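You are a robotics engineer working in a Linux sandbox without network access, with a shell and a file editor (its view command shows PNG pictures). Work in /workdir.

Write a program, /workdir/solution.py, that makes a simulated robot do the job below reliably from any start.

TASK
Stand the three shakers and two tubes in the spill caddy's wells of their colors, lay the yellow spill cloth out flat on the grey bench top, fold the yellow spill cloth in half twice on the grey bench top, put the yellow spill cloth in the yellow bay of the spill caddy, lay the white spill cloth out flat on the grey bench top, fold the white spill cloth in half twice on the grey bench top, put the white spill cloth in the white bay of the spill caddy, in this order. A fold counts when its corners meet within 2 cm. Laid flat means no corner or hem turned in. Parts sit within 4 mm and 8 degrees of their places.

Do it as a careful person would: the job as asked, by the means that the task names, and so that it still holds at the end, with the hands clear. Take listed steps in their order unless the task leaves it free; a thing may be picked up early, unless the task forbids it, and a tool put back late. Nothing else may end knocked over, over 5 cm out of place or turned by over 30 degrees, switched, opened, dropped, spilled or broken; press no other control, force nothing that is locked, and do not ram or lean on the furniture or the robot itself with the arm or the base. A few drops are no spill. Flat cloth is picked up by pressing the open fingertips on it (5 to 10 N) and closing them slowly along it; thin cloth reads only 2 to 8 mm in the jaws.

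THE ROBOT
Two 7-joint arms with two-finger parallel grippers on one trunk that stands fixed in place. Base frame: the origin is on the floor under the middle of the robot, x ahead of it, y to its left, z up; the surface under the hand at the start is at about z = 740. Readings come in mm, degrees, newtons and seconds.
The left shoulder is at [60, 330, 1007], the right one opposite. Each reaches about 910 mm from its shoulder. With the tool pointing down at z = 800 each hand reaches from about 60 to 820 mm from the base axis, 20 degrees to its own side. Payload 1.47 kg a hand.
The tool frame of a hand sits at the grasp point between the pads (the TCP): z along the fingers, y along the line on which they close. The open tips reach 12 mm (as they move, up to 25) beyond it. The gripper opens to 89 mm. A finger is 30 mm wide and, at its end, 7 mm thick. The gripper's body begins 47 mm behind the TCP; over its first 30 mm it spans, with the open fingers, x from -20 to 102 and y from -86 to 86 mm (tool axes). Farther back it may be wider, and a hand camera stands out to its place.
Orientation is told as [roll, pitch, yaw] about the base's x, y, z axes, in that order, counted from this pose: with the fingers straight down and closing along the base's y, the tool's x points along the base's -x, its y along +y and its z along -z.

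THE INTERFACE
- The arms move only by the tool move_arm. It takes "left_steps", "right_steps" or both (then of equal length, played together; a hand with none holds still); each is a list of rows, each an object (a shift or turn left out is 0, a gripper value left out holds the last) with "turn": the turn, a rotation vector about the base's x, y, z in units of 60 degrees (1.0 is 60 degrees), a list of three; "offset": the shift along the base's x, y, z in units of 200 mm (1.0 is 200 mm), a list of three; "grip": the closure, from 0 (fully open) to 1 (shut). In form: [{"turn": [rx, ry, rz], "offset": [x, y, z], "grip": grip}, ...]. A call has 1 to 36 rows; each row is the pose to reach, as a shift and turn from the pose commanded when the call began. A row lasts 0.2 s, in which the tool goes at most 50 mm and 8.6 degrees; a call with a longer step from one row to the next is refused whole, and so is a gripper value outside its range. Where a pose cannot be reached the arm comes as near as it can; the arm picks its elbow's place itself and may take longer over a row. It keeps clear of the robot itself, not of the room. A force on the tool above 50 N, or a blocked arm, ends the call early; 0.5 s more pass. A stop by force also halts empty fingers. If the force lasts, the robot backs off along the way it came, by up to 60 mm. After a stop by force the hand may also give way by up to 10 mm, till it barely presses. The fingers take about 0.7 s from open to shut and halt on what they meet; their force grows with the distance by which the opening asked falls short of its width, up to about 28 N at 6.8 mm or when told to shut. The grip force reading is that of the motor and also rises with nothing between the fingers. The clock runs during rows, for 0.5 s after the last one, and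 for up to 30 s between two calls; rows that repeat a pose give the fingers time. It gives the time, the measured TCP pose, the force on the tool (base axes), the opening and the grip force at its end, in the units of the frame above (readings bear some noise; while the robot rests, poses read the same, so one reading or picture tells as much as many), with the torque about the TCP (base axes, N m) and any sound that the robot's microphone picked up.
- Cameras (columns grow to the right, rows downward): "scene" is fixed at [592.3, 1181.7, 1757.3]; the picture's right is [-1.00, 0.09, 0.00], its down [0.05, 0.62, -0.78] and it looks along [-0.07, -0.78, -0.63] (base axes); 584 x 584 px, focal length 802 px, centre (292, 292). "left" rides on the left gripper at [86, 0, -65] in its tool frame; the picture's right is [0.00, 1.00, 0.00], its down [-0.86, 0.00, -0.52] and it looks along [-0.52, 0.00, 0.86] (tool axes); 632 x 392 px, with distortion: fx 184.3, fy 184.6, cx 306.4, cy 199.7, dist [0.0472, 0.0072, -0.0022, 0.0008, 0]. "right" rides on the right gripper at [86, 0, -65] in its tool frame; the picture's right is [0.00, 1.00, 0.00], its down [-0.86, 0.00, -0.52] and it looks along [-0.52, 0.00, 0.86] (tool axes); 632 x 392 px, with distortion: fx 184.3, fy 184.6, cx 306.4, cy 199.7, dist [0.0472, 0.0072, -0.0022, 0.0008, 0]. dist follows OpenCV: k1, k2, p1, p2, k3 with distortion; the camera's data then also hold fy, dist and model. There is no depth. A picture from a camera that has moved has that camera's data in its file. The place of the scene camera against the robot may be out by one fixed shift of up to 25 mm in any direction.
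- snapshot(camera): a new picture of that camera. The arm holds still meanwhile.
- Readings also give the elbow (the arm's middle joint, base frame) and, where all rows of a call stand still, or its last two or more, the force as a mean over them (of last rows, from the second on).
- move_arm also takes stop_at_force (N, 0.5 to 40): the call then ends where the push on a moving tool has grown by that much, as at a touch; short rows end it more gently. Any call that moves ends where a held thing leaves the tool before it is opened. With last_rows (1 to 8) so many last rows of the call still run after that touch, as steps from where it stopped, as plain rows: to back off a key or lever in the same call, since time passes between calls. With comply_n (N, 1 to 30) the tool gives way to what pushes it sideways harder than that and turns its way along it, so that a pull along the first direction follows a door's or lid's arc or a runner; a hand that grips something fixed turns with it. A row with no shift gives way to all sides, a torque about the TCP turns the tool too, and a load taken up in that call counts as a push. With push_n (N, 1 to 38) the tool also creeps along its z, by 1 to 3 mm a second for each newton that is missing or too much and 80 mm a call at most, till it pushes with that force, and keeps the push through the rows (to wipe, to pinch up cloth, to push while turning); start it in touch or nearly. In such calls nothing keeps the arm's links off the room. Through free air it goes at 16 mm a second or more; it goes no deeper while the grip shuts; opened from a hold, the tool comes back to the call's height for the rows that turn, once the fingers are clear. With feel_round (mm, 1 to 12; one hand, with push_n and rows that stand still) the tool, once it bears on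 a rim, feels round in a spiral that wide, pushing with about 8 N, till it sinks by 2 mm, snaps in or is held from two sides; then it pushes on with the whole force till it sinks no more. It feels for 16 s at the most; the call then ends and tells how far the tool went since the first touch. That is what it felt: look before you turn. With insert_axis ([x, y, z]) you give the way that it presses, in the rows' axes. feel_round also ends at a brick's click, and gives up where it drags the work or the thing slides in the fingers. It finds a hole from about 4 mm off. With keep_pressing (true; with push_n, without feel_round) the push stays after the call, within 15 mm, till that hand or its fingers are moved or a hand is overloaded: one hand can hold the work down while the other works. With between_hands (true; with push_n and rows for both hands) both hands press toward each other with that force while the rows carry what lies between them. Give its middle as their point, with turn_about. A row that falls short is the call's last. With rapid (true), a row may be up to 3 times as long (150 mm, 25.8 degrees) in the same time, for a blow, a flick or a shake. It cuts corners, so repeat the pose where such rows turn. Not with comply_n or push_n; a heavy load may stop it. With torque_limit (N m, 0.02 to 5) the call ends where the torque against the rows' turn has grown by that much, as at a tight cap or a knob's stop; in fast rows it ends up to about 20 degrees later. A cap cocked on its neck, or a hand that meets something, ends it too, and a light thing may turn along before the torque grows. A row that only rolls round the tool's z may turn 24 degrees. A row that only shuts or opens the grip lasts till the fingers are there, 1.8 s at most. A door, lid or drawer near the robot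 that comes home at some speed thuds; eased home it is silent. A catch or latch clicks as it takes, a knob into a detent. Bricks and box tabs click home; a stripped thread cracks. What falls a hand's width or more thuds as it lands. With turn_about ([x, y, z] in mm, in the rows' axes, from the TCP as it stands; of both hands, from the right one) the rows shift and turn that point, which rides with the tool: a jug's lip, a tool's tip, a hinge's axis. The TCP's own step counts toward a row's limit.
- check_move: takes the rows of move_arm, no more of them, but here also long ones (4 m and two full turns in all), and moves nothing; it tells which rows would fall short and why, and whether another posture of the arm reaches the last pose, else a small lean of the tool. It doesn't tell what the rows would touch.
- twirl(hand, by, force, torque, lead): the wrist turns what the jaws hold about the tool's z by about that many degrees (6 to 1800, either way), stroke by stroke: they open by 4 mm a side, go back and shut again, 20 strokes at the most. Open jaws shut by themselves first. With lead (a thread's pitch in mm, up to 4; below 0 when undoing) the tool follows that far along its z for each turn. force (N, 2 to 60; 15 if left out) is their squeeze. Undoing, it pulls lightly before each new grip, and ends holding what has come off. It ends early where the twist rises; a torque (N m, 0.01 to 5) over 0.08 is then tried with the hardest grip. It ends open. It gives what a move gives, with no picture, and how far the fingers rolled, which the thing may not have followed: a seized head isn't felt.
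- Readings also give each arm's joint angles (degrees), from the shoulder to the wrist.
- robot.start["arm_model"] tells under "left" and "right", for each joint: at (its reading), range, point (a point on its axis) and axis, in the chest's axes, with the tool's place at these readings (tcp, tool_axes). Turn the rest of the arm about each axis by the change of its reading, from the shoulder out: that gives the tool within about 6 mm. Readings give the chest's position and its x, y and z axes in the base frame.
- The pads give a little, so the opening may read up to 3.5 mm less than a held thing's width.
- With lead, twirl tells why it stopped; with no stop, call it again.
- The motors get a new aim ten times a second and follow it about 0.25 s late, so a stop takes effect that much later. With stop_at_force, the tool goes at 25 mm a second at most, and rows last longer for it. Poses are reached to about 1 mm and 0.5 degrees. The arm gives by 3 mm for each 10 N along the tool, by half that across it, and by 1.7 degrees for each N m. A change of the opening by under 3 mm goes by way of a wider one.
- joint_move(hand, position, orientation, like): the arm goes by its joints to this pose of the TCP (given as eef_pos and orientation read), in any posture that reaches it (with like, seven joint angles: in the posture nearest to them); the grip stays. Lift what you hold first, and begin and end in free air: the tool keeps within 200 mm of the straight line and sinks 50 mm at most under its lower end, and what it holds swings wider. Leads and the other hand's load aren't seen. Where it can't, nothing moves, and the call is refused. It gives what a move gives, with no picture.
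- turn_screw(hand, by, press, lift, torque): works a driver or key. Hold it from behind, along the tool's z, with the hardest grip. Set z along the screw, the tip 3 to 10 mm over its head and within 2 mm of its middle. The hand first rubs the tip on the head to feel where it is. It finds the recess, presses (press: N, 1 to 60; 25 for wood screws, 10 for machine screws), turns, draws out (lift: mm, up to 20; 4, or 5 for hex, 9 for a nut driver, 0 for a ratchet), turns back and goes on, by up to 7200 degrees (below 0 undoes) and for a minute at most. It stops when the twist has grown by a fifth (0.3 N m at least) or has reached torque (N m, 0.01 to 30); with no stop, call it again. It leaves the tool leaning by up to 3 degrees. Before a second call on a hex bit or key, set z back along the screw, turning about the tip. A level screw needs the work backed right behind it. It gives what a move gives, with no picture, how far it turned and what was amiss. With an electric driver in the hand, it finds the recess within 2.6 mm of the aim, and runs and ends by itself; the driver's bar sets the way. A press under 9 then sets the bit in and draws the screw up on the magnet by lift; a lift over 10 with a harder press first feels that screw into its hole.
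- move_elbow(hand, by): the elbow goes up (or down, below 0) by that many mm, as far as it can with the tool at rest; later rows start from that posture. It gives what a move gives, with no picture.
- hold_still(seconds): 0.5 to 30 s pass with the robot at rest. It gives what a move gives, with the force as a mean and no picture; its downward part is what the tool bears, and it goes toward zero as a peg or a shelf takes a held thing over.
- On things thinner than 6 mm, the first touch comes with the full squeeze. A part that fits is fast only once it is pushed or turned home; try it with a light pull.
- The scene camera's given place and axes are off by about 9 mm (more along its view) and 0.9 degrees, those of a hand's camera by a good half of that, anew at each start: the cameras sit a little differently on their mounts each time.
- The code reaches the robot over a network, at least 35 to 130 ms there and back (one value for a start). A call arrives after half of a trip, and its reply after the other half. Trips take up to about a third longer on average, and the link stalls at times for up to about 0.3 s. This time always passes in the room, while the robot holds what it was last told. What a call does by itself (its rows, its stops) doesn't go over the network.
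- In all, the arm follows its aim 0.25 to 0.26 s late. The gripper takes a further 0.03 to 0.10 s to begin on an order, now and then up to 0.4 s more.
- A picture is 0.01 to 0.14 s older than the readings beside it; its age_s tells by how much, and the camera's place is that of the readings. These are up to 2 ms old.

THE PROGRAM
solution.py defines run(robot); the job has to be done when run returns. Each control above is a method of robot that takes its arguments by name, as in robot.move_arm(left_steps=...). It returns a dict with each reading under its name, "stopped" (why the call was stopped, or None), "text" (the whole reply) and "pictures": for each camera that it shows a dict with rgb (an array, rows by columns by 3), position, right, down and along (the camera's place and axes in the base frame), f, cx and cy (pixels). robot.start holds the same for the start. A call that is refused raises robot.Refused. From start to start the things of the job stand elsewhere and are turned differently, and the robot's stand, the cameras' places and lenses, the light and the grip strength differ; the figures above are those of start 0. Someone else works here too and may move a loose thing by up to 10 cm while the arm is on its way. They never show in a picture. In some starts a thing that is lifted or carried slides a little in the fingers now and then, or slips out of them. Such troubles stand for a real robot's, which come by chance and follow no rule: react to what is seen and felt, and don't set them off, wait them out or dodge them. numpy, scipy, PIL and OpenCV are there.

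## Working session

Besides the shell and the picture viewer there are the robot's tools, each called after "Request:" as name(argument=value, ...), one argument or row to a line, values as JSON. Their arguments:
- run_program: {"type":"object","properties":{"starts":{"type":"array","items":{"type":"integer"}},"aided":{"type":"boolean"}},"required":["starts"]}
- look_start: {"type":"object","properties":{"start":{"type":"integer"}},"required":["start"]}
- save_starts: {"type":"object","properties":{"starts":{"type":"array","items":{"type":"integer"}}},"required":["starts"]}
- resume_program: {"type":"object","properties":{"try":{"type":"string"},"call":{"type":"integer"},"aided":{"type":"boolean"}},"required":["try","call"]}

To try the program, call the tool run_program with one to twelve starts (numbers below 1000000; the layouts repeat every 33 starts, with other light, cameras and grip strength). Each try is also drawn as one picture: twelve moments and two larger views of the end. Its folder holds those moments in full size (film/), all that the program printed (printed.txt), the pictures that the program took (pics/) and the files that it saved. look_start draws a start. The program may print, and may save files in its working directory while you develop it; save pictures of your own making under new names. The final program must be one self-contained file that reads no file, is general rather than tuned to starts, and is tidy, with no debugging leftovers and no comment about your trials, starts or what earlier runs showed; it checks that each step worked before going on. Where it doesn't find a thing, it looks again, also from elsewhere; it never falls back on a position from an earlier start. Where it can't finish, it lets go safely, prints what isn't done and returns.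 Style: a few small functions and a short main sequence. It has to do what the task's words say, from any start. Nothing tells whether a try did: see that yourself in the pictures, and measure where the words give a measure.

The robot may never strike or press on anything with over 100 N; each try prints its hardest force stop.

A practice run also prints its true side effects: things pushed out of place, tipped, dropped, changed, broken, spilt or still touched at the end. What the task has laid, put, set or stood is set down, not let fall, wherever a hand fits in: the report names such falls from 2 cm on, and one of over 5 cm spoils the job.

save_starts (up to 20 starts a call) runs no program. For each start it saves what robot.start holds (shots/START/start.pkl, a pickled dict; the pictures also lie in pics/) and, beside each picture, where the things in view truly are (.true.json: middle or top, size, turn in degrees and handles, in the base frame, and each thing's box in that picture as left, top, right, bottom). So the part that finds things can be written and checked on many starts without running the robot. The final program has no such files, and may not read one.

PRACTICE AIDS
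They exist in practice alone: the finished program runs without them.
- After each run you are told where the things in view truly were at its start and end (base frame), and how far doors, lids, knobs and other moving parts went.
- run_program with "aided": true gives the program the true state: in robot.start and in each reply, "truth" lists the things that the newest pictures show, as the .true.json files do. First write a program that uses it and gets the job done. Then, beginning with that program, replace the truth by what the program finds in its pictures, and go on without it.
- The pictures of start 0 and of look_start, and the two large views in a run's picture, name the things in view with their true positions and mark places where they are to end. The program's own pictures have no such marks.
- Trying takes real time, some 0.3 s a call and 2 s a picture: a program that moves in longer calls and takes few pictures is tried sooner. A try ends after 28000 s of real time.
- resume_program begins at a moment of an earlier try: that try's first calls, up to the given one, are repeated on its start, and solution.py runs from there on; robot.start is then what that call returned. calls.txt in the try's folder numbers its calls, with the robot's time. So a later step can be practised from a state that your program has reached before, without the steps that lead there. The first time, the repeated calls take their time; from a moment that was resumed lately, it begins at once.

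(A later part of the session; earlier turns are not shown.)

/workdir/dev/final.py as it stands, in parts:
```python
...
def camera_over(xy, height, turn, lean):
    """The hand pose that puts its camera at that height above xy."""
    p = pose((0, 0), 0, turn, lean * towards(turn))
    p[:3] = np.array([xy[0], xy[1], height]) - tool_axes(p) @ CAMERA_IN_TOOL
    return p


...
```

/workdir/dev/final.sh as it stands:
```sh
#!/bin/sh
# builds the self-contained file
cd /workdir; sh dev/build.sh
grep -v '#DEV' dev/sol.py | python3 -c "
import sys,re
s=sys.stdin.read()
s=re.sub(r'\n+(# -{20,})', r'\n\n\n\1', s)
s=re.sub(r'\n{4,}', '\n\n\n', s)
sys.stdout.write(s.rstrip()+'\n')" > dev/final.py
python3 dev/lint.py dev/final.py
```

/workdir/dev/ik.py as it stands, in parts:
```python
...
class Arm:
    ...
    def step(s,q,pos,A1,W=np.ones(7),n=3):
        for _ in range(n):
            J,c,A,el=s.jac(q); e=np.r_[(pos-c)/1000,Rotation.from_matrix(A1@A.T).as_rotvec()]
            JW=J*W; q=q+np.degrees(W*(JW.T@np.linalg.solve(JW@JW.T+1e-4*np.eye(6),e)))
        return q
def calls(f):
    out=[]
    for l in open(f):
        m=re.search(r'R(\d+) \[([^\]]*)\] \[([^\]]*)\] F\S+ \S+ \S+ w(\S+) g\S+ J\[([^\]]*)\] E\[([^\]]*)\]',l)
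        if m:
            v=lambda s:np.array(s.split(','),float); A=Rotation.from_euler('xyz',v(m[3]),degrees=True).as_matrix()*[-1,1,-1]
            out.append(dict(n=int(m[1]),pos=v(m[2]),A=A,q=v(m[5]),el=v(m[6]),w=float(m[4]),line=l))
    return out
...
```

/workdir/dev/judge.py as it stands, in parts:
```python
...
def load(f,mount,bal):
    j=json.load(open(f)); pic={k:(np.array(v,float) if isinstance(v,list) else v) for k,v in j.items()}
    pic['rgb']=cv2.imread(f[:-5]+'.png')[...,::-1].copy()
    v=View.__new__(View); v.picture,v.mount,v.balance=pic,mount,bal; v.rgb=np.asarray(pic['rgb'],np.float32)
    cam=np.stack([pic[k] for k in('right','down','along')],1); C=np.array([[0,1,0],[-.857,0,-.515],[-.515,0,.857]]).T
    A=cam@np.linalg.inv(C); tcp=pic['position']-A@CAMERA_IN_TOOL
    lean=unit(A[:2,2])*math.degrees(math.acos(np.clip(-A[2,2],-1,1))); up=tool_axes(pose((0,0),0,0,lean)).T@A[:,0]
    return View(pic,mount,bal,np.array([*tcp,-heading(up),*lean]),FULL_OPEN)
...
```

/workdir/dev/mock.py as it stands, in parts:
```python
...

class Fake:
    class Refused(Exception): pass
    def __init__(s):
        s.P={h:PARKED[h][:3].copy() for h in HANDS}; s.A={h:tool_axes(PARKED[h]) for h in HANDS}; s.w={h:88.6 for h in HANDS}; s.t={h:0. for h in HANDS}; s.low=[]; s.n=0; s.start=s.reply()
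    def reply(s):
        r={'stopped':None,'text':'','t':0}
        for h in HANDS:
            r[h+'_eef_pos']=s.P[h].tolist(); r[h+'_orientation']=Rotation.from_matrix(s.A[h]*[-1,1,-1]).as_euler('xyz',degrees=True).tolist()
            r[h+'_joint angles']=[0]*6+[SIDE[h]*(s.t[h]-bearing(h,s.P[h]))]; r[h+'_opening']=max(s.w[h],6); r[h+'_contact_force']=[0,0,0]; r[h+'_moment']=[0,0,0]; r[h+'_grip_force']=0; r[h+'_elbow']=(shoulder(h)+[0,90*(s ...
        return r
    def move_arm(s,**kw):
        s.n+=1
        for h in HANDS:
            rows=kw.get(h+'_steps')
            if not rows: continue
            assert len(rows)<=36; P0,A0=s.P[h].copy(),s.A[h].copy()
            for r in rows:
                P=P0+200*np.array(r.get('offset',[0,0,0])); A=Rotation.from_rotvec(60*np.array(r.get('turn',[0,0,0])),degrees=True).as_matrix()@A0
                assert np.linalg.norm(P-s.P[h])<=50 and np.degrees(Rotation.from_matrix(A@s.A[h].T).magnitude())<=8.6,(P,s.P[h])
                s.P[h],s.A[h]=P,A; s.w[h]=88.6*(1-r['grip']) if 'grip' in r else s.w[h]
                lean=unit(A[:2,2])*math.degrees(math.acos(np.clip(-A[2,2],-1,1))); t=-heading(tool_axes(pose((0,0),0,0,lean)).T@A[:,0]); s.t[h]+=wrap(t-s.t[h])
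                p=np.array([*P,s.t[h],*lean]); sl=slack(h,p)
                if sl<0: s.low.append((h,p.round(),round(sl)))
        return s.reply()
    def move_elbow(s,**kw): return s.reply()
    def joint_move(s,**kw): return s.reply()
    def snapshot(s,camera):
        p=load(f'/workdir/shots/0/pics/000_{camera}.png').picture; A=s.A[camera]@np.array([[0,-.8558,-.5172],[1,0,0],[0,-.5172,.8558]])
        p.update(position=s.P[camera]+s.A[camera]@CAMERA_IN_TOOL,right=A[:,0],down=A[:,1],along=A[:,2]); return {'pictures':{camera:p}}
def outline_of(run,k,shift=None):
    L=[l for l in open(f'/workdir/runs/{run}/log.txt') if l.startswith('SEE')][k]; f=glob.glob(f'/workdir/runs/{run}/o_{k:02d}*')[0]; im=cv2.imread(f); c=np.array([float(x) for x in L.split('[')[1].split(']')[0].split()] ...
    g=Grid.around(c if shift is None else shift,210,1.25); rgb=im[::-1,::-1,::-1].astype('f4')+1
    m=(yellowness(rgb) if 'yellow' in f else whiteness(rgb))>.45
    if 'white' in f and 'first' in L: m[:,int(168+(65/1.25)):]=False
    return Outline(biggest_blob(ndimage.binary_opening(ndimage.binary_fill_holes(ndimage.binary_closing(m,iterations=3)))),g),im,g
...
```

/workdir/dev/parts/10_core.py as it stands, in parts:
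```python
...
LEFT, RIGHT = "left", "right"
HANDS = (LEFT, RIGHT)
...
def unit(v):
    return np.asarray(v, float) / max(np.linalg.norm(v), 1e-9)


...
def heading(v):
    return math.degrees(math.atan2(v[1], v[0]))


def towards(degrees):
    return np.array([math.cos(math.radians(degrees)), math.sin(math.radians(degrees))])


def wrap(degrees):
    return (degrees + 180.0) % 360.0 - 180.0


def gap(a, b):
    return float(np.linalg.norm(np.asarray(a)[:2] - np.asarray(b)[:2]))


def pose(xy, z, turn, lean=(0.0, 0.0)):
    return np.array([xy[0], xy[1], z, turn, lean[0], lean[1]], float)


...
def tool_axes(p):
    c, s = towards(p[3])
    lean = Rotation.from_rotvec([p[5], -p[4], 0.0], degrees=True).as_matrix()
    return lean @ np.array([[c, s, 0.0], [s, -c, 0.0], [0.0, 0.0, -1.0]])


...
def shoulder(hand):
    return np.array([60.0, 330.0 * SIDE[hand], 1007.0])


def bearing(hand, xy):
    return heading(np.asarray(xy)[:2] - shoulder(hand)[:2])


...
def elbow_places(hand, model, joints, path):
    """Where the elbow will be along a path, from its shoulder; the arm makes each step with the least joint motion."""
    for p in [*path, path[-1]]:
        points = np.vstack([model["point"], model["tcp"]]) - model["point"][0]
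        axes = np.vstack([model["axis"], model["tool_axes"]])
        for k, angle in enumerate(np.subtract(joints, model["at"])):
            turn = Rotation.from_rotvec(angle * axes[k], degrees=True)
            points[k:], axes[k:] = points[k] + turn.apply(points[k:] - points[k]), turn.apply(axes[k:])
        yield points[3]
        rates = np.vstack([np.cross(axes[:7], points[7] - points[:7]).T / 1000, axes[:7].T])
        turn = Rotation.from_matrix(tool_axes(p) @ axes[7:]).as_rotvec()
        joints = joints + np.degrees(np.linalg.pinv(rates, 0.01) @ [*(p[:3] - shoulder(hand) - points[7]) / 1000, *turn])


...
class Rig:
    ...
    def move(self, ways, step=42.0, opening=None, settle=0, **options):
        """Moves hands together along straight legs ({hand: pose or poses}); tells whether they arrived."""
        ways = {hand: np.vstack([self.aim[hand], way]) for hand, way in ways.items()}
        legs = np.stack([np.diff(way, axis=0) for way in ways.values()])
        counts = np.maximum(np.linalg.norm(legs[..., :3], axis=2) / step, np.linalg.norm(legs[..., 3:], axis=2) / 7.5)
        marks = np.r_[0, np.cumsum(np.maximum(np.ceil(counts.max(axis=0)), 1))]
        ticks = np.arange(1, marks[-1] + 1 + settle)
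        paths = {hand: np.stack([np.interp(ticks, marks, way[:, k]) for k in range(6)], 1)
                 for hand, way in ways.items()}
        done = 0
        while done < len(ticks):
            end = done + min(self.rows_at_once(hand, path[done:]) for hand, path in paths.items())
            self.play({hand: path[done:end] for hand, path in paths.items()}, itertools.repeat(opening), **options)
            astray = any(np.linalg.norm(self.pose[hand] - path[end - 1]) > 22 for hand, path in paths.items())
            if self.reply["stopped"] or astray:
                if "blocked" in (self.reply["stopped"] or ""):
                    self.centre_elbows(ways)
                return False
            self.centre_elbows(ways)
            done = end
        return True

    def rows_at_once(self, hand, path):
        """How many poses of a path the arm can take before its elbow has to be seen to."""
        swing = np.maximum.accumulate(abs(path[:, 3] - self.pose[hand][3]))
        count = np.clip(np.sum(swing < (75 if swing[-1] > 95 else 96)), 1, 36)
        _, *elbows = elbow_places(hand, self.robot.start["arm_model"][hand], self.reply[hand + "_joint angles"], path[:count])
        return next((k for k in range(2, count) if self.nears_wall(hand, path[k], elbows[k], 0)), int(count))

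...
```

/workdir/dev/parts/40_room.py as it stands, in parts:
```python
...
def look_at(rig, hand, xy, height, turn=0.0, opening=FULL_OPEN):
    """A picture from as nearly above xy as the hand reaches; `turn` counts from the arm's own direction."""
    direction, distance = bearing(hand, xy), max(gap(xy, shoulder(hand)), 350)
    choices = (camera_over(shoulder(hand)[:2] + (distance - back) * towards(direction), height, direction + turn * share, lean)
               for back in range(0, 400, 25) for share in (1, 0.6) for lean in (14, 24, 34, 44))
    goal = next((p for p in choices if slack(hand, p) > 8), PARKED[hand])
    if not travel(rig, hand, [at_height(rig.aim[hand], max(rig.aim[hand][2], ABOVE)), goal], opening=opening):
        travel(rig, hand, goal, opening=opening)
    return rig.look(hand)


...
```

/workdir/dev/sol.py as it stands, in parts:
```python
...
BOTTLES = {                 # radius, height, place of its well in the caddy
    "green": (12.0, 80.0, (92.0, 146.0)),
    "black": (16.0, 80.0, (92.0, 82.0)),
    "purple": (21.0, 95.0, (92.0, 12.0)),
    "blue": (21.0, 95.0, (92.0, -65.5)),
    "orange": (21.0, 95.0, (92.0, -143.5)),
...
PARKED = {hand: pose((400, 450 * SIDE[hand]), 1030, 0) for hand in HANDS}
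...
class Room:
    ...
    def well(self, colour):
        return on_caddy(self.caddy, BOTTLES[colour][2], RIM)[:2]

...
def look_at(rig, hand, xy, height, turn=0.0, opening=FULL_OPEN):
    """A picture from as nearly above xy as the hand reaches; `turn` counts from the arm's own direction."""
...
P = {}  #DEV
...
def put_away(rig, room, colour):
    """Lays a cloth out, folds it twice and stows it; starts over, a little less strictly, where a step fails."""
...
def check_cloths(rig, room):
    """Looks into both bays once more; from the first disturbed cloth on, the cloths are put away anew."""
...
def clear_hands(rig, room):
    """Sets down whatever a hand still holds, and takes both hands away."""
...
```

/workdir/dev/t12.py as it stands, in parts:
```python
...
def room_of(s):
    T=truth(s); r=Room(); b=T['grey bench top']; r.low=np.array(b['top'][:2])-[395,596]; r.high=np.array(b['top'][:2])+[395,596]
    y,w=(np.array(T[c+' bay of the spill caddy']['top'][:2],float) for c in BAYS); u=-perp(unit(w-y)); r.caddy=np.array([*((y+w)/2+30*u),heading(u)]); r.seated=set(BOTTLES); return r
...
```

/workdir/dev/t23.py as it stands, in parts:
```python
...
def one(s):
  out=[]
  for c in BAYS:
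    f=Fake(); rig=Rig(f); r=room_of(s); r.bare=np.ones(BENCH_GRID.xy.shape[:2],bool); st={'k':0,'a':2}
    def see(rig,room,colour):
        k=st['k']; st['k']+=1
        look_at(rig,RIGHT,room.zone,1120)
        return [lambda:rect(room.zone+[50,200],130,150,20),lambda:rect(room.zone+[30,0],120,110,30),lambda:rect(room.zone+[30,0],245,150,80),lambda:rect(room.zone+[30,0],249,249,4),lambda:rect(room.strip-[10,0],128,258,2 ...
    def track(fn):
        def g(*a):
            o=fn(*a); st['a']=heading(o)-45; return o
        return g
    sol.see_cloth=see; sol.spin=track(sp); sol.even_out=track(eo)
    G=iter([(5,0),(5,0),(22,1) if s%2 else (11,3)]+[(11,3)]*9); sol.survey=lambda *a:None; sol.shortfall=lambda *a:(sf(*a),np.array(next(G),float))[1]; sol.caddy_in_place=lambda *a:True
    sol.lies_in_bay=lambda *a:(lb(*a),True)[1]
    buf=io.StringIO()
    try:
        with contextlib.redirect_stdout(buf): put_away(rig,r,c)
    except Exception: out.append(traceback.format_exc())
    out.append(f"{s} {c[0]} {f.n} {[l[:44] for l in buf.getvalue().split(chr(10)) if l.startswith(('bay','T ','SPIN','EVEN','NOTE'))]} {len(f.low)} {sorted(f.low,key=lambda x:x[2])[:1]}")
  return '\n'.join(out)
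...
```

```bash
cd /workdir && cat dev/parts/80_fold.py
```

```text
# ---------------------------------------------------------------- folding

FINGER = 7.0                # thickness of a fingertip
STRIP_SPAN = 48.0           # how far inside its end the once folded strip is held
FOLD_LIMIT = 19.0           # the corners of a fold never count as meeting beyond this
RIGHTWARD = np.array([0.0, -1.0])


def plan_folds(room):
    """Chooses where the once folded strip is to lie and which end goes over then, for enough reach and room."""
    obstacles = room.obstacles(None)

    def ease(plan):
        middle, out = plan
        poses = [(hand, tips_at(middle + [x, 91 * SIDE[hand]], up, 90 * SIDE[hand])) for hand in HANDS
                 for x, up in ((0, 13), (-230, 130))]
        poses += [(LEFT, tips_at(middle + 20 * HOME + 90 * out, 0, 0, -16 * out)),
                  (LEFT, tips_at(middle + 20 * HOME - 110 * out, 60, 0, 38 * out)),
                  (RIGHT, tips_at(middle + 50 * HOME - 115 * out, 0, -45 * out[1], 14 * (out + OUT)))]
        rims = middle + [(x, y) for x in (-80, 0, 60) for y in (135 * out[1], -170 * out[1])]
        free = min(beyond_caddy(room.caddy, rims).min(), *(room.clearance(p, PINCH, obstacles) for _, p in poses))
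        spare = min(22, free, *(slack(hand, p) for hand, p in poses))
        return spare - gap(middle, room.zone + 100 * OUT) / 8 - 2 * out[1]

    plans = [(room.zone + shift, out) for shift in itertools.product((70, 100), range(-60, 61, 15))
             for out in (RIGHTWARD, -RIGHTWARD)]
    room.strip, room.free_end = max(plans, key=ease)
    P["ease"] = ease((room.strip, room.free_end)) + gap(room.strip, room.zone + 100 * OUT) / 8 + 2 * room.free_end[1]  #DEV


def unroll(rig):
    """Pins the trailed cloth with the rear fingers, lets the held crease fall forward, and strokes it flat."""
    thickness = max(10, *(rig.opening(hand) for hand in HANDS))
    rig.move({hand: raised(rig.aim[hand], -20) for hand in HANDS}, step=4, stop_at_force=3)
    rig.fingers(HANDS, [0, 0, 0], push_n=5)
    rig.fingers(HANDS, [0, *np.linspace(thickness, PINCH, 6)[1:], PINCH, PINCH],
                keeping_still(HOME, thickness), push_n=5)
    rig.move({hand: [raised(rig.aim[hand], 5), rig.aim[hand] + [40, 0, 5, 0, 0, 0]] for hand in HANDS}, step=6)
    withdraw(rig, HANDS)


def first_fold(rig, room, colour, outline):
    """Pinches a ridge along the sheet's middle line, lifts it till both halves hang, and trails them down.

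    The jaws stand a little askew. That gives the lower half a lead, which it uses up on the outside of the second fold.
    """
    corners = np.array([corner.place for corner in outline.corners])
    middles = (corners + np.roll(corners, 1, 0)) / 2
    line = max(middles - np.roll(middles, 2, 0), key=lambda v: v[1])
    reach = np.linalg.norm(line) / 2 - 34
    grips, ways = {}, {}
    for hand in HANDS:
        spot = corners.mean(0) + SIDE[hand] * reach * unit(line) + 2.5 * perp(unit(line))
        grips[hand] = tips_at(spot, LAYER, wrist_turn(hand, spot, heading(SIDE[hand] * line) - 10 * room.free_end[1]))
        end = tips_at(room.strip + [0, SIDE[hand] * reach], 13, 90 * SIDE[hand])
        ways[hand] = trail(end, OUT, ((230, 114), (215, 80), (102, 64), (30, 16), (0, 0)))
    if pinch(rig, grips):
        room.cloths[colour] = room.strip
        lift = {hand: [raised(p, 125), raised(ways[hand][0], 12)] for hand, p in grips.items()}
        if rig.move(lift, step=20, settle=2) and rig.move(ways, step=20) and holding(rig, HANDS):
            unroll(rig)
        else:
            release(rig, HANDS, 36, HOME)


def straddle(hold, out, height, drop, turn):
    """The stance with one fingertip on `hold` at that height, and the other one farther `out`, lower by `drop`."""
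    def stance(opening):
        span = max(opening, 2.4 * abs(drop), 10) + FINGER
        tilt = math.degrees(math.asin(drop / span))
        return tips_at(hold + out * (span - FINGER) / 2, height - drop * (1 - FINGER / span) / 2, turn, -tilt * out)
    return stance


def press_evenly(rig, hand, hold, out, height, turn, jaws):
    """Sets both fingertips down and tilts the hand till they share the push; returns the stance that does so."""
    drop = height + 1
    stance = straddle(hold, out, height, drop, turn)
    rig.move({hand: raised(stance(jaws), 24)}, step=25, settle=2, opening=jaws)
    idle_force, idle_moment = rig.force(hand), rig.moment(hand)
    rig.move({hand: raised(stance(jaws), -3)}, step=6, stop_at_force=5)
    rig.fingers([hand], [jaws] * 4, push_n=10)
    for _ in range(3):
        push = rig.force(hand) - idle_force
        moment = 1000 * (rig.moment(hand) - idle_moment) - np.cross(TIP * tool_axes(rig.pose[hand])[:, 2], push)
        share = np.clip(moment[:2] @ -perp(out) / max(push[2], 3) / (jaws + FINGER) * 2, -1, 1)
        print(f"share {share:.2f} drop {drop:.1f} z {rig.pose[hand][2] - stance(jaws)[2]:.1f}", push)  #DEV
        if abs(share) < 0.55:
            break
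        drop -= 1.2 * share
        level = straddle(hold, out, height, drop, turn)
        rig.play({hand: [rig.aim[hand] + level(jaws) - stance(jaws)] * 5}, [jaws] * 5, push_n=10)
        stance = level
    return stance


def pinch_rim(rig, hand, rim, out, span, layers, turn):
    """Holds the cloth down `span` inside its rim, and gathers all its layers up with the other finger."""
    jaws = span + FINGER
    hover(rig, {hand: tips_at(rim + (jaws / 2 - span) * out, 0, turn)}, jaws)
    stance = press_evenly(rig, hand, rim - span * out, out, layers * LAYER, turn, jaws)
    rig.fingers([hand], [jaws, *np.linspace(jaws, 0, 11)[1:], 0, 0], stance, push_n=10)
    if rig.opening(hand) > 19:
        rig.fingers([hand], [0])
    print("RIM", span, layers, rig.opening(hand), rig.reply[hand + "_grip_force"])  #DEV
    return holding(rig, [hand])


def outer_corner(points, end, hem):
    """Where the farthest reach of the points one way meets their farthest reach the other way, close to that corner."""
    near = points[np.linalg.norm(points - points[np.argmax(points @ (end + hem))], axis=1) < 30]
    return (near @ end).max() * end + (near @ hem).max() * hem


def second_fold(rig, room, colour, strip):
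    """Takes the strip by one end and turns it over onto the other."""
    out, hem = strip.side(room.free_end), strip.side(HOME)
    near, far = (outer_corner(strip.points, way, hem) - 52 * hem for way in (out, -out))
    rim = strip.rim(near - 40 * out, out)
    lead = np.clip(1.3 * (strip.box()[2] - SHEET - 1), 3, 13)
    start, goal = rim - (STRIP_SPAN - 5) * out, far + (STRIP_SPAN + 5 - lead) * out
    turns = [wrist_turn(LEFT, rim, heading(way)) for way in (hem, -hem)]
    turn = min(turns, key=lambda turn: abs(turn - bearing(LEFT, rim)))
    if pinch_rim(rig, LEFT, rim, out, STRIP_SPAN, 2, turn):
        room.cloths[colour] = far + 35 * out - 10 * hem
        arc = ((0.03, 28, -8), (0.23, 58, 6), (0.5, 68, 19), (0.8, 55, 30), (1, 26, 38))
        over = [tips_at(start + along * (goal - start), up, turn, lean * out) for along, up, lean in arc]
        rig.move({LEFT: over}, step=14, settle=2)
    release(rig, [LEFT], 42, 0.79 * out)


def close_look(rig, room, xy, direction):
    """A picture from low over xy, with the camera on that side of the hand if there is reach and room."""
    obstacles = room.obstacles(None)
    choices = (camera_over(xy, BENCH + height, wrist_turn(RIGHT, xy, direction + swing), lean)
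               for height in (170, 205, 245) for lean in (17, 30, 42) for swing in (0, 90, -90, 180))
    p = max(choices, key=lambda p: min(12, way_slack(RIGHT, [p, at_height(p, 930)]),
                                       room.clearance(p, FULL_OPEN, obstacles)))
    travel(rig, RIGHT, [at_height(p, 930), p], opening=FULL_OPEN)
    return rig.look(RIGHT)


def corner_sides(outline, out):
    """The outward directions of the two sides that meet in the corner toward `out`, anticlockwise."""
    return np.array([outline.side(towards(heading(out) + half)) for half in (-45, 45)])


def shortfall(rig, room, outline, out, level):
    """By how much the uppermost layer ends short of both sides of the corner toward `out`, in a close picture.

    It ends where the shade first falls off, going outward; `level` is the stack's middle height.
    """
    sides = corner_sides(outline, out)
    corner = outer_corner(outline.points, *sides)
    view = close_look(rig, room, corner + 25 * sides.sum(axis=0), heading(sides.sum(axis=0)))
    local = Grid((-64, -64), (26, 26), 0.6).xy
    rgb, seen = view.sample(np.dstack([corner + local @ sides, np.full(local.shape[:2], level)]))
    logs = np.log(cv2.GaussianBlur(rgb, (0, 0), 2.2))
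    tint = logs - logs.mean(axis=-1, keepdims=True)
    own, ground = (np.median(tint[abs(local.max(axis=-1) - ring) < 8], axis=0) for ring in (-40, 16))
    like_cloth = (tint - (own + ground) / 2) @ (own - ground) > 0
    cloth = biggest_blob(ndimage.binary_opening(seen & like_cloth, np.ones((7, 7))))
    top = cloth.copy()
    for axis, blur in enumerate(((1.2, 3.5), (3.5, 1.2))):
        shade = ndimage.gaussian_filter(np.log(rgb[..., :2].mean(axis=-1)), blur)
        top &= ~np.maximum.accumulate(ndimage.correlate1d(shade, [1, 0, 0, 0, 0, -1, 0], axis) > 0.07, axis)
    cells = local[biggest_blob(ndimage.binary_opening(top, np.ones((11, 11))))]
    if not len(cells):
        return np.full(2, math.inf)
    short = outer_corner(local[cloth], *np.eye(2)) - cells[np.argmax(cells.sum(axis=1))]
    P["close"](rgb, outline, outer_corner(local[cloth], *np.eye(2)), short)  #DEV
    return np.maximum(short - 5.5, 0)


def has_size(outline, length, width):
    """Whether the outline is about a rectangle with its sides within those limits."""
    _, _, long, short = outline.box()
    return length[0] < long < length[1] and width[0] < short < width[1] and outline.area > 0.86 * long * short


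def is_strip(outline):
    return has_size(outline, (244, 266), (118, 136))


def make_strip(rig, room, colour):
    """Lays the cloth out flat and folds it in half, over again till its corners meet."""
    for attempt in itertools.count():
        first_fold(rig, room, colour, flatten(rig, room, colour, misfolded=attempt > 0))
        P["tag"] = "fold1"  #DEV
        strip = see_cloth(rig, room, colour)
        if is_strip(strip) and all(np.linalg.norm(shortfall(rig, room, strip, HOME + way, BENCH + 6)) < 12
                                   for way in (-room.free_end, room.free_end)):
            return strip


# ---------------------------------------------------------------- the twice folded pack

PACK_SPAN = 62.0            # how far inside its open corner a pack is held
PACK_RELEASE = 50.0         # opening at which it is let go
OVERHANG = 8.0              # it is laid this far toward that corner, so that it covers the bay's label there
SHEAR = np.array([-0.06, 0.06])     # growth of its shortfall for each degree that it is turned while it hangs
FLIPS = (90, -90)           # turns from the way of the open corner to the camera side of the hand that holds it
Pack = collections.namedtuple("Pack", "middle tip out depth short")     # `out` points to the open corner, at `tip`
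Laying = collections.namedtuple("Laying", "cost flip out way")


def measure_pack(rig, room, outline, out):
    """The pack with that outline and its open corner roughly toward `out`; None if it is no pack."""
    if not has_size(outline, (124, 150), (120, 142)):
        return None
    sides = corner_sides(outline, out)
    out = unit(sides.sum(axis=0))
    return Pack(outline.box()[0], outline.rim(outer_corner(outline.points, *sides) - 40 * out, out), out,
                np.ptp(outline.points @ out), shortfall(rig, room, outline, out, BENCH + 8))


def turned(pack, angle):
    out = towards(heading(pack.out) + angle)
    return pack._replace(out=out, tip=pack.middle + gap(pack.tip, pack.middle) * out)


def lifting_way(pack, flip):
    """The way from the grip on a pack's open corner up to where it hangs free."""
    turn = wrist_turn(RIGHT, pack.tip, heading(pack.out) + flip)
    profile = ((-12, 0, 19), (2, 45, 0), (37, pack.depth - PACK_SPAN + 30, 0))
    return [tips_at(pack.tip - (PACK_SPAN + back) * pack.out, up, turn, -tilt * pack.out) for back, up, tilt in profile]


def hardship(room, hand, way):
    """A cost that is least where the hand has reach and room on its way with a pack."""
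    spare, obstacles = way_slack(hand, way), room.obstacles(None)
    free = min(room.clearance(p, PACK_RELEASE if p[2] < RIM + 20 else 20, obstacles) for p in way)
    return max(-spare, 0) + 50 * (free < 1) - min(spare, 20) / 20 - min(free, 10) / 10


def best_laying(room, pack, flip, middle, level, out):
    """The handiest way to lay the hanging pack about that middle, with its open corner toward `out`."""
    hang, ahead, options = pack.depth - PACK_SPAN, towards(bearing(RIGHT, middle)), []
    start, turn = middle + (OVERHANG - pack.depth / 2) * out, wrist_turn(RIGHT, middle, heading(out) + flip)
    profile = ((0, hang + 26, 0), (0, hang - 2, 0), (27, hang - 12, 5), (hang - 14, 38, 15), (hang + 8, 14, 15))
    for lean in (0, 10, 20, 30, 40):
        way = [tips_at(start + along * out, level - BENCH + up, turn, lean * ahead - tilt * out)
               for along, up, tilt in profile]
        awkward = lean * (0.2 + abs(ahead @ perp(out)) + max(ahead @ out, 0)) / 10
        opened = way[-1] + [*(18 * out), 0, 0, 0, 0]
        cost = awkward + hardship(room, RIGHT, [at_height(way[0], TRAVEL), *way, opened])
        options.append(Laying(cost, flip, out, way))
    return min(options, key=lambda laying: laying.cost)


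def cheapest(room, pack, layings):
    """That one of the layings which is best with the lifting and the shear counted in, and its whole cost."""
    lifts = {flip: lifting_way(pack, flip) for flip in FLIPS}
    costs = {flip: hardship(room, RIGHT, way) for flip, way in lifts.items()}

    def whole(laying):
        swing = laying.way[0][3] - lifts[laying.flip][0][3]
        return laying.cost + costs[laying.flip] + np.linalg.norm(pack.short + swing * SHEAR) / 3 + abs(swing) / 100

    return min((laying._replace(cost=whole(laying)) for laying in layings), key=lambda laying: laying.cost)


def lift_pack(rig, pack, laying, height):
    """Lifts the pack by its open corner and carries it, at that height, to where the laying begins."""
    grip, *way = lifting_way(pack, laying.flip)
    top = pose(way[-1][:2] - (height - way[-1][2]) * towards(bearing(RIGHT, way[-1])) / 2, height, grip[3])
    return (pinch_rim(rig, RIGHT, pack.tip, pack.out, PACK_SPAN, 4, grip[3])
            and rig.move({RIGHT: way}, step=14, settle=3)
            and rig.move({RIGHT: [top, at_height(laying.way[0], height)]}, step=28, settle=2))


def even_out(rig, room, pack):
    """Hangs the pack up and lays it down again, turned so that its layers draw together; returns its new `out`."""
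    middle = pack.middle - 5 * pack.out
    laying = cheapest(room, pack, [best_laying(room, pack, flip, middle, BENCH, turned(pack, angle).out)
                                   for flip in FLIPS for angle in (0, -50, 50, -100, 100)])
    print(f"EVEN swing {laying.way[0][3] - lifting_way(pack, laying.flip)[0][3]:.0f}")  #DEV
    lifted = lift_pack(rig, pack, laying, laying.way[0][2] + 18)
    if lifted:
        rig.move({RIGHT: laying.way}, step=14)
    release(rig, [RIGHT], PACK_RELEASE, -laying.out)
    return laying.out if lifted else pack.out


def spin(rig, room, pack, angle):
    """Turns the pack as it lies, under lightly pressing fingertips, which does not shear it; returns its new `out`."""
    strokes = [(hand, [tips_at(pack.middle, 3 * LAYER, bearing(hand, pack.middle) + aside + share * angle)
                       for share in np.linspace(-0.5, 0.5, 7)]) for hand in (RIGHT, LEFT) for aside in (0, -60, 60)]
    hand, way = min(strokes, key=lambda stroke: hardship(room, *stroke))
    hover(rig, {hand: way[0]}, PINCH)
    rig.move({hand: raised(way[0], 26)}, step=25, settle=1)
    rig.move({hand: way[0]}, step=6, stop_at_force=3)
    print("SPIN", angle, hand, hardship(room, hand, way))  #DEV
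    rig.move({hand: at_height(way[-1], rig.aim[hand][2])}, settle=1, push_n=4)
    withdraw(rig, [hand])
    return turned(pack, angle).out


# ---------------------------------------------------------------- stowing

def bay_middle(room, colour):
    return on_caddy(room.caddy, BAYS[colour], FLOOR)[:2]


def bay_layings(room, colour, pack, flips=FLIPS):
    return [best_laying(room, pack, flip, bay_middle(room, colour), FLOOR, towards(room.caddy[2] + diagonal))
            for flip in flips for diagonal in (45, 135, 225, 315)]


def spin_for_bay(room, colour, pack):
    """The angle by which the pack is best turned on the bench, so that it need hardly turn on its way to the bay."""
    layings = bay_layings(room, colour, pack)
    return min(range(-200, 201, 20),
               key=lambda angle: cheapest(room, turned(pack, angle), layings).cost + bool(angle) + abs(angle) / 300)


def make_pack(rig, room, colour, strip, tolerance):
    """Folds the strip in half and readies it for its bay; returns the pack if its corners meet, else None."""
    for _ in range(3):
        second_fold(rig, room, colour, strip)
        P["tag"] = "fold2"  #DEV
        strip = see_cloth(rig, room, colour)
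        if not is_strip(strip):
            break
    pack = measure_pack(rig, room, strip, HOME - room.free_end)
    for hopeless in (32, 26, 22, 20, FOLD_LIMIT, FOLD_LIMIT):
        if pack is None or np.linalg.norm(pack.short) >= hopeless:
            break
        if np.linalg.norm(pack.short) >= tolerance:
            P["tag"] = "even"  #DEV
            out = even_out(rig, room, pack)
        elif angle := spin_for_bay(room, colour, pack):
            P["tag"] = "spin"  #DEV
            out, tolerance = spin(rig, room, pack, angle), min(tolerance + 2, FOLD_LIMIT)
        else:
            return pack
        pack = measure_pack(rig, room, see_cloth(rig, room, colour), out)
        pack is None or print(f"OFF {wrap(heading(pack.out) - heading(out)):.0f}")  #DEV
    return None


def stow(rig, room, colour, pack):
    """Lays the pack into its bay; returns the way its open corner points there, or None if it did not get there."""
    laying = cheapest(room, pack, bay_layings(room, colour, pack))
    if not lift_pack(rig, pack, laying, TRAVEL):
        return release(rig, [RIGHT], PACK_RELEASE, -pack.out)
    if not caddy_in_place(room, rig.look(RIGHT)):
        print("CADDY MOVED?")  #DEV
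        find_caddy(rig, room, room.caddy[:2])
    laying = cheapest(room, pack, bay_layings(room, colour, pack, [laying.flip]))
    print("bay", laying.flip, f"cost {laying.cost:.1f} quarter {wrap(heading(laying.out) - room.caddy[2]):.0f} swing {laying.way[0][3] - lifting_way(pack, laying.flip)[0][3]:.0f}", laying.way[0])  #DEV
    rig.move({RIGHT: [at_height(laying.way[0], TRAVEL), *laying.way]}, step=14)
    release(rig, [RIGHT], PACK_RELEASE, -laying.out)
    return laying.out


def cloth_on_caddy(rig, room, colour, spot):
    """A raster over the caddy, and its cells that show that cloth or the bay's label of the same colour."""
    view, grid = look_at(rig, RIGHT, spot, 1030), Grid.around(room.caddy, 230, 1.5)
    rgb, seen = view.sample(grid.at(FLOOR + 10))
    rgb = cv2.GaussianBlur(rgb, (0, 0), 0.8)
    mask = coloured(rgb, colour) if colour in HUES else hue_and_saturation(rgb)[1] < 0.22
    mask &= seen & (beyond_caddy(room.caddy, grid.xy) < -3) & (in_caddy_axes(room.caddy, grid.xy)[..., 0] < 66)
    P["bay"](view, room, colour, grid, mask)  #DEV
    return grid, ndimage.binary_opening(ndimage.binary_fill_holes(mask), np.ones((5, 5)))


def lies_in_bay(rig, room, colour, out, tolerance):
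    """Whether the cloth lies within its bay and still folded, with its open corner toward `out`."""
    grid, mask = cloth_on_caddy(rig, room, colour, bay_middle(room, colour))
    if not mask.any():
        return False
    outline = Outline(biggest_blob(mask), grid)
    inside = abs(in_caddy_axes(room.caddy, outline.points) - BAYS[colour]).max() < 94
    P["tag"] = "bay"; print("INBAY", inside, outline.box(), outline.area ** .5)  #DEV
    return (inside and has_size(outline, (124, 165), (118, 150))
            and np.linalg.norm(shortfall(rig, room, outline, out, FLOOR + 8)) < tolerance)


def fetch_back(rig, room, colour, surely_there):
    """Takes the cloth back to the lane if any of it lies in or on the caddy."""
    for _ in range(4):
        grid, mask = cloth_on_caddy(rig, room, colour, on_caddy(room.caddy, (-30, 0), RIM)[:2])
        from_bays = {name: abs(in_caddy_axes(room.caddy, grid.xy) - bay).max(axis=-1) for name, bay in BAYS.items()}
        off_label = from_bays[colour] - LABEL_HALF
        in_sight = ndimage.binary_opening(mask & (off_label > 1), iterations=2).sum() * grid.step ** 2 > 500
        if not (in_sight or surely_there and mask.any()):
            return
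        depth = ndimage.distance_transform_edt(mask) * grid.step
        heights = np.where(np.minimum(*from_bays.values()) < 62, FLOOR + 8, RIM + 6) - BENCH
        cells = room.chance.permutation(np.argwhere(depth >= min(24, 0.7 * depth.max())))[:25]
        spots = [(-min(off_label[i, j], 20) / 20, grid.xy[i, j], heights[i, j], bearing(RIGHT, grid.xy[i, j]))
                 for i, j in cells]
        if drag_out(rig, room, spots):
            surely_there, room.cloths[colour] = False, room.zone


def fold_and_stow(rig, room, colour, tolerance):
    """One attempt at the three steps for a cloth; tells whether it then lies folded in its bay."""
    choose_zone(room, colour)
    plan_folds(room)
    print("zone", colour, room.zone, room.strip, room.free_end); P["tag"] = "first"  #DEV
    pack = make_pack(rig, room, colour, make_strip(rig, room, colour), tolerance)
    out = None if pack is None else stow(rig, room, colour, pack)
    if out is not None and lies_in_bay(rig, room, colour, out, min(tolerance + 1, FOLD_LIMIT)):
        print("STOWED", colour)  #DEV
        room.stowed[colour] = out
        return True
    if pack is not None:
        fetch_back(rig, room, colour, surely_there=out is not None)
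    return False


def put_away(rig, room, colour):
    """Lays a cloth out, folds it twice and stows it; starts over, a little less strictly, where a step fails."""
    tolerance = 14.5
    for setbacks in itertools.count():
        try:
            survey(rig, room)
            if setbacks:
                fetch_back(rig, room, colour, surely_there=False)
            while not fold_and_stow(rig, room, colour, tolerance):
                tolerance = min(tolerance + 0.6, FOLD_LIMIT - 1)
            return
        except (Trouble, rig.robot.Refused):
            import traceback; print("NOTE setback", traceback.format_exc())  #DEV
            if setbacks == 3 or not rig.has_time():
                raise
            clear_hands(rig, room)
```

```bash
cd /workdir && python3 - <<'E'
import re
p='dev/parts/10_core.py'; s=open(p).read()
s=s.replace('''        turn = Rotation.from_matrix(tool_axes(p) @ axes[7:]).as_rotvec()
        joints = joints + np.degrees(np.linalg.pinv(rates, 0.01) @ [*(p[:3] - shoulder(hand) - points[7]) / 1000, *turn])
''','''        shift = (p[:3] - shoulder(hand) - points[7]) / 1000
        twist = Rotation.from_matrix(tool_axes(p) @ axes[7:]).as_rotvec()
        joints = joints + np.degrees(np.linalg.pinv(rates, 0.01) @ [*shift, *twist])
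''')
s=s.replace('''        _, *elbows = elbow_places(hand, self.robot.start["arm_model"][hand], self.reply[hand + "_joint angles"], path[:count])
''','''        model = self.robot.start["arm_model"][hand]
        _, *elbows = elbow_places(hand, model, self.reply[hand + "_joint angles"], path[:count])
''')
open(p,'w').write(s)
p='dev/parts/40_room.py'; s=open(p).read()
s=s.replace('''    choices = (camera_over(shoulder(hand)[:2] + (distance - back) * towards(direction), height, direction + turn * share, lean)
               for back in range(0, 400, 25) for share in (1, 0.6) for lean in (14, 24, 34, 44))
''','''    places = (shoulder(hand)[:2] + (distance - back) * towards(direction) for back in range(0, 400, 25))
    choices = (camera_over(place, height, direction + turn * share, lean)
               for place in places for share in (1, 0.6) for lean in (14, 24, 34, 44))
''')
open(p,'w').write(s)
E
sh dev/final.sh; awk 'length>120{print FILENAME": "FNR": "length}' dev/final.py; grep -h -i "blocked" runs/028_start418/log.txt | cut -c1-420 | head -5; cat dev/dbg.py | head -70
```

```text
unused globals []
lines 1929 longest 120
   TEXT stopped in row 14 (right hand): the arm was blocked; the commanded pose is now the measured one
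   TEXT stopped in row 11 (right hand): the arm was blocked (forearm on something outside); the commanded pose is now the measured one
   TEXT stopped in row 7 (right hand): the arm was blocked; the commanded pose is now the measured one
   TEXT stopped in row 1 (right hand): the arm was blocked (forearm on something outside); the commanded pose is now the measured one
   TEXT stopped in row 1 (right hand): the arm was blocked (forearm on something outside); the commanded pose is now the measured one
"""wraps the robot for logging; redirects prints to log.txt"""
import sys,os,time,json,traceback,numpy as np
class Spy:
    def __init__(s,robot):
        s.r=robot; s.Refused=robot.Refused; s.start=robot.start; s.n=0; s.t=0; s.t0=time.time(); s.truth={}; s.quiet=False; s.stop=1e12
        s.keep(robot.start)
        s.out=sys.stdout; sys.stdout=open('log.txt','w',buffering=1)
    def keep(s,r):
        for t in r.get('truth',[]): s.truth[t['name']]=t
    def __getattr__(s,name):
        def call(**kw):
            if time.time()>s.stop: raise KeyError('time is up')
            try: r=getattr(s.r,name)(**kw)
            except s.Refused as e: print('REFUSED',name,str(e)[:200]); raise
            s.n+=1; s.keep(r); s.t=r.get('t',s.t)
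            if name=='snapshot': print(f'   #{s.n} snap',(sorted(__import__('glob').glob('pics/*.png')) or [kw['camera']])[-1]); return r
            hs=[h for h in ('left','right') if h+'_steps' in kw or kw.get('hand')==h]
            o={k:v for k,v in kw.items() if not k.endswith('_steps')}
            if 't' in r:
                print(f"   #{s.n} t={r['t']} rt={time.time()-s.t0:.0f}",name if name!='move_arm' else '',o or '',*[f"{h[0].upper()}{len(kw.get(h+'_steps',[]))} {r[h+'_eef_pos']} {r[h+'_orientation']} F{r[h+'_contact_force']} w{r[h+'_opening']} g{r[h+'_grip_force']} J{[round(j) for j in r[h+'_joint angles']]} E{[round(j) for j in r[h+'_elbow']]}" for h in hs])
            for l in r['text'].split('\n'):
                if not l.startswith(('t:','left_','right_','chest','left joints','right joints')): print('   TEXT',l[:260])
            return r
        return call
def start_no(): return int(os.getcwd().split('start')[-1])
```

```bash
cd /workdir && cat > /tmp/v1.py <<'E'
import sys; sys.path.insert(0,'/workdir/dev')
from ik import *
import time
np.set_printoptions(precision=0,suppress=True,linewidth=200)
print({k:np.array(v).shape for k,v in M['right'].items()})
def topose(c):
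    axes=c['A']; lean=unit(axes[:2,2])*math.degrees(math.acos(np.clip(-axes[2,2],-1,1)))
    up=tool_axes(pose((0,0),0,0,lean)).T@axes[:,0]; rough=bearing(RIGHT,c['pos'])-c['q'][6]
    return np.array([*c['pos'],rough+wrap(-heading(up)-rough),*lean])
errs=[];e0=[];T=0;N=0
for f in sorted(glob.glob('/workdir/runs/028_start*/log.txt'))[:6]:
    C=calls(f)
    for c0,c1 in zip(C,C[1:]):
        if c1['n']>3 and 'joint_move' not in c1['line'] and gap(c0['pos'],c1['pos'])>100 and min(c0['pos'][2],c1['pos'][2])>900:
            path=np.linspace(topose(c0),topose(c1),c1['n']+1)[1:]
            t=time.process_time(); E=list(elbow_places(RIGHT,M['right'],c0['q'],path)); T+=time.process_time()-t; N+=1
            e0.append(E[0]+shoulder(RIGHT)-c0['el']); errs.append(E[-1]+shoulder(RIGHT)-c1['el'])
e0=np.array(e0);errs=np.array(errs)
print(len(errs),T/N, e0.mean(0),e0.std(0)); print(np.percentile(errs,[1,10,50,90,99],axis=0))
E
python3 /tmp/v1.py; grep -rn '"stopped"\|stopped' runs/028_start418/calls.txt | head -3; ls runs/028_start418 | head -20; python3 -c "
import pickle;s=pickle.load(open('/workdir/shots/0/start.pkl','rb'));print(s.keys(), s.get('stopped'))"
```

```text
{'at': (7,), 'range': (7, 2), 'point': (7, 3), 'axis': (7, 3), 'slides': (7,), 'tcp': (3,), 'tool_axes': (3, 3)}
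376 0.0025791687021276617 [-0.  0. -0.] [2. 2. 2.]
[[-5. -6. -4.]
 [-3. -3. -2.]
 [-1.  0.  0.]
 [ 2.  3.  2.]
 [ 4.  9.  5.]]
calls.txt
film
film.png
log.txt
o_00_yellow.png
o_01_yellow.png
o_02_yellow.png
o_03_yellow.png
o_04_yellow.png
o_05_yellow.png
o_06_yellow.png
o_07_yellow.png
o_08_yellow.png
o_09_yellow.png
o_10_yellow.png
o_11_yellow.png
o_12_yellow.png
o_13_yellow.png
o_14_yellow.png
o_15_yellow.png
dict_keys(['stopped', 'text', 't', 'left_eef_pos', 'left_orientation', 'left_contact_force', 'left_moment', 'left_opening', 'left_grip_force', 'left_joint angles', 'left_elbow', 'right_eef_pos', 'right_orientation', 'right_contact_force', 'right_moment', 'right_opening', 'right_grip_force', 'right_joint angles', 'right_elbow', 'chest position', 'chest axes', 'pictures', 'arm_model']) None
```

```bash
cd /workdir && python3 - <<'E'
p='dev/parts/10_core.py'; s=open(p).read()
s=s.replace('''                if "blocked" in (self.reply["stopped"] or ""):''','''                if "blocked" in self.reply["text"]:''')
open(p,'w').write(s)
p='dev/mock.py'; s=open(p).read()
s=s.replace('class Fake:','class Fake0:')
s=s.replace('def outline_of','''import ik
class Fake(Fake0):
    def __init__(s):
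        s.arm={h:ik.Arm(h) for h in HANDS}; s.q={h:np.array(ik.ST[h+'_joint angles'],float) for h in HANDS}; s.ely=[]; s.nel=0; s.njm=0
        for h in HANDS:
            c=s.arm[h].fk(s.q[h])[0]
            for t in np.linspace(0,1,15): s.q[h]=s.arm[h].step(s.q[h],c+t*(PARKED[h][:3]-c),tool_axes(PARKED[h]))
        super().__init__(); s.start['arm_model']=ik.M
        for h in HANDS: s.move_elbow(hand=h)
    def reply(s):
        r=super().reply()
        for h in HANDS:
            r[h+'_joint angles']=[*s.q[h][:6],r[h+'_joint angles'][6]] if 0 else s.q[h].tolist(); r[h+'_elbow']=s.arm[h].fk(s.q[h])[4].tolist()
        return r
    def row(s,h):
        s.q[h]=s.arm[h].step(s.q[h],s.P[h],s.A[h])
        if h==RIGHT:
            import traceback
            y=s.arm[h].fk(s.q[h])[4][1]
            s.ely.append((round(y),s.P[h].round().tolist(),s.q[h].round().tolist(),[f.name for f in traceback.extract_stack()[-8:-4]] if y<-440 else 0))
    def move_elbow(s,hand,**kw):
        a=s.arm[hand]; q=s.q[hand]; s.nel+=1
        for _ in range(60):
            J,c,A,el=a.jac(q); n=np.linalg.svd(J)[2][-1]; z=[a.fk(q+d*n)[4][2] for d in (-2,2)]
            if max(z)<el[2]+0.02: break
            q=a.step(q+(2 if z[1]>z[0] else -2)*n,s.P[hand],s.A[hand],n=1)
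        s.q[hand]=q; return s.reply()
    def joint_move(s,hand,like,**kw):
        s.njm+=1; s.q[hand]=s.arm[hand].step(np.array(like),s.P[hand],s.A[hand],n=20); return s.reply()
def outline_of''')
s=s.replace("                if sl<0: s.low","                s.row(h)\n                if sl<0: s.low")
open(p,'w').write(s)
p='dev/t23.py'; s=open(p).read()
s=s.replace("r=room_of(s);","r=room_of(s); rig.elbow_room[RIGHT]=shoulder(RIGHT)[1]-r.low[1]-175;")
s=s.replace("put_away(rig,r,c)\n","put_away(rig,r,c); [look_at(rig,RIGHT,r.well(b),1030) for b in BOTTLES]; check_cloths(rig,r) if len(r.stowed)==2 else 0; clear_hands(rig,r)\n")
s=s.replace("{len(f.low)} {sorted(f.low,key=lambda x:x[2])[:1]}","{len(f.low)} {sorted(f.low,key=lambda x:x[2])[:1]} el {f.nel} jm {f.njm} wall {r.low[1]:.0f} margin {min(f.ely)[0]-r.low[1]:.0f} {min(f.ely)}")
s=s.replace("{[l[:44] for l in buf.getvalue().split(chr(10)) if l.startswith(('bay','T ','SPIN','EVEN','NOTE'))]}","")
open(p,'w').write(s)
E
sh dev/final.sh; cd dev; time python3 t23.py 22 19 26 13 0 28 29 5 2>&1 | cut -c1-330
```

```text
unused globals []
lines 1929 longest 120
22 y 98  497 [('left', array([289., 118., 774., 450.,  -0.,  -0.]), -660)] el 14 jm 0 wall -594 margin 177 (-417, [400.0, -450.0, 1030.0], [29.0, -31.0, -39.0, 128.0, -19.0, 78.0, -1.0], 0)
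22 w 99  497 [('left', array([289., 118., 774., 450.,  -0.,  -0.]), -660)] el 13 jm 0 wall -594 margin 177 (-417, [400.0, -450.0, 1030.0], [29.0, -31.0, -39.0, 128.0, -19.0, 78.0, -1.0], 0)
19 y 101  407 [('left', array([475., 179., 960., 464.,   0.,   0.]), -642)] el 8 jm 0 wall -644 margin 212 (-432, [400.0, -450.0, 1030.0], [34.0, -33.0, -42.0, 128.0, -22.0, 79.0, 1.0], 0)
19 w 109  407 [('left', array([475., 179., 960., 464.,   0.,   0.]), -642)] el 8 jm 0 wall -644 margin 212 (-432, [400.0, -450.0, 1030.0], [34.0, -33.0, -42.0, 128.0, -22.0, 79.0, 1.0], 0)
26 y 95  408 [('left', array([475., 187., 960., 464.,   0.,  -0.]), -640)] el 10 jm 0 wall -644 margin 187 (-457, [400.0, -450.0, 1030.0], [41.0, -37.0, -46.0, 128.0, -26.0, 81.0, 5.0], ['second_fold', 'pinch_rim', 'hover', 'travel'])
26 w 88  408 [('left', array([475., 187., 960., 464.,   0.,  -0.]), -640)] el 10 jm 0 wall -644 margin 187 (-457, [400.0, -450.0, 1030.0], [41.0, -37.0, -46.0, 128.0, -26.0, 81.0, 5.0], ['second_fold', 'pinch_rim', 'hover', 'travel'])
13 y 108  491 [('left', array([289.,  54., 774., 450.,   0.,  -0.]), -675)] el 10 jm 1 wall -694 margin 223 (-471, [400.0, -450.0, 1030.0], [44.0, -39.0, -48.0, 127.0, -29.0, 82.0, 7.0], ['second_fold', 'pinch_rim', 'hover', 'travel'])
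13 w 108  491 [('left', array([289.,  54., 774., 450.,   0.,  -0.]), -675)] el 10 jm 1 wall -694 margin 223 (-471, [400.0, -450.0, 1030.0], [44.0, -39.0, -48.0, 127.0, -29.0, 82.0, 7.0], ['second_fold', 'pinch_rim', 'hover', 'travel'])
0 y 103  344 [('left', array([274., 110., 904., 450.,  -0.,  -0.]), -666)] el 14 jm 0 wall -694 margin 191 (-503, [379.0, -236.0, 946.0], [73.0, -42.0, -44.0, 147.0, -41.0, 70.0, 79.0], ['second_fold', 'pinch_rim', 'hover', 'travel'])
0 w 103  344 [('left', array([274., 110., 904., 450.,  -0.,  -0.]), -666)] el 15 jm 0 wall -694 margin 191 (-503, [379.0, -236.0, 946.0], [73.0, -42.0, -44.0, 147.0, -41.0, 70.0, 79.0], ['second_fold', 'pinch_rim', 'hover', 'travel'])
28 y 98  507 [('left', array([289., 132., 774., 450.,  -0.,  -0.]), -656)] el 12 jm 0 wall -694 margin 265 (-429, [400.0, -450.0, 1030.0], [-20.0, 96.0, -0.0, -83.0, 1.0, 168.0, -19.0], 0)
28 w 100  500 [('left', array([289., 146., 774., 450.,   0.,  -0.]), -652)] el 11 jm 0 wall -694 margin 320 (-374, [400.0, -450.0, 1030.0], [13.0, -26.0, -27.0, 129.0, -12.0, 75.0, -8.0], 0)
29 y 101  435 [('left', array([289.,  78., 774., 450.,   0.,  -0.]), -669)] el 16 jm 0 wall -694 margin 181 (-513, [390.0, -337.0, 992.0], [59.0, -47.0, -44.0, 140.0, -36.0, 78.0, 44.0], ['second_fold', 'pinch_rim', 'hover', 'travel'])
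29 w 110  435 [('left', array([289.,  78., 774., 450.,   0.,  -0.]), -669)] el 16 jm 0 wall -694 margin 181 (-513, [390.0, -337.0, 992.0], [59.0, -47.0, -44.0, 140.0, -36.0, 78.0, 44.0], ['second_fold', 'pinch_rim', 'hover', 'travel'])
5 y 100  493 [('left', array([289.,  54., 774., 450.,   0.,  -0.]), -675)] el 10 jm 1 wall -694 margin 223 (-471, [400.0, -450.0, 1030.0], [44.0, -39.0, -48.0, 127.0, -29.0, 82.0, 7.0], ['second_fold', 'pinch_rim', 'hover', 'travel'])
5 w 111  493 [('left', array([289.,  54., 774., 450.,   0.,  -0.]), -675)] el 11 jm 1 wall -694 margin 223 (-471, [400.0, -450.0, 1030.0], [44.0, -39.0, -48.0, 127.0, -29.0, 82.0, 7.0], ['second_fold', 'pinch_rim', 'hover', 'travel'])
real	0m40.372s
user	1m17.499s
sys	0m0.416s
```

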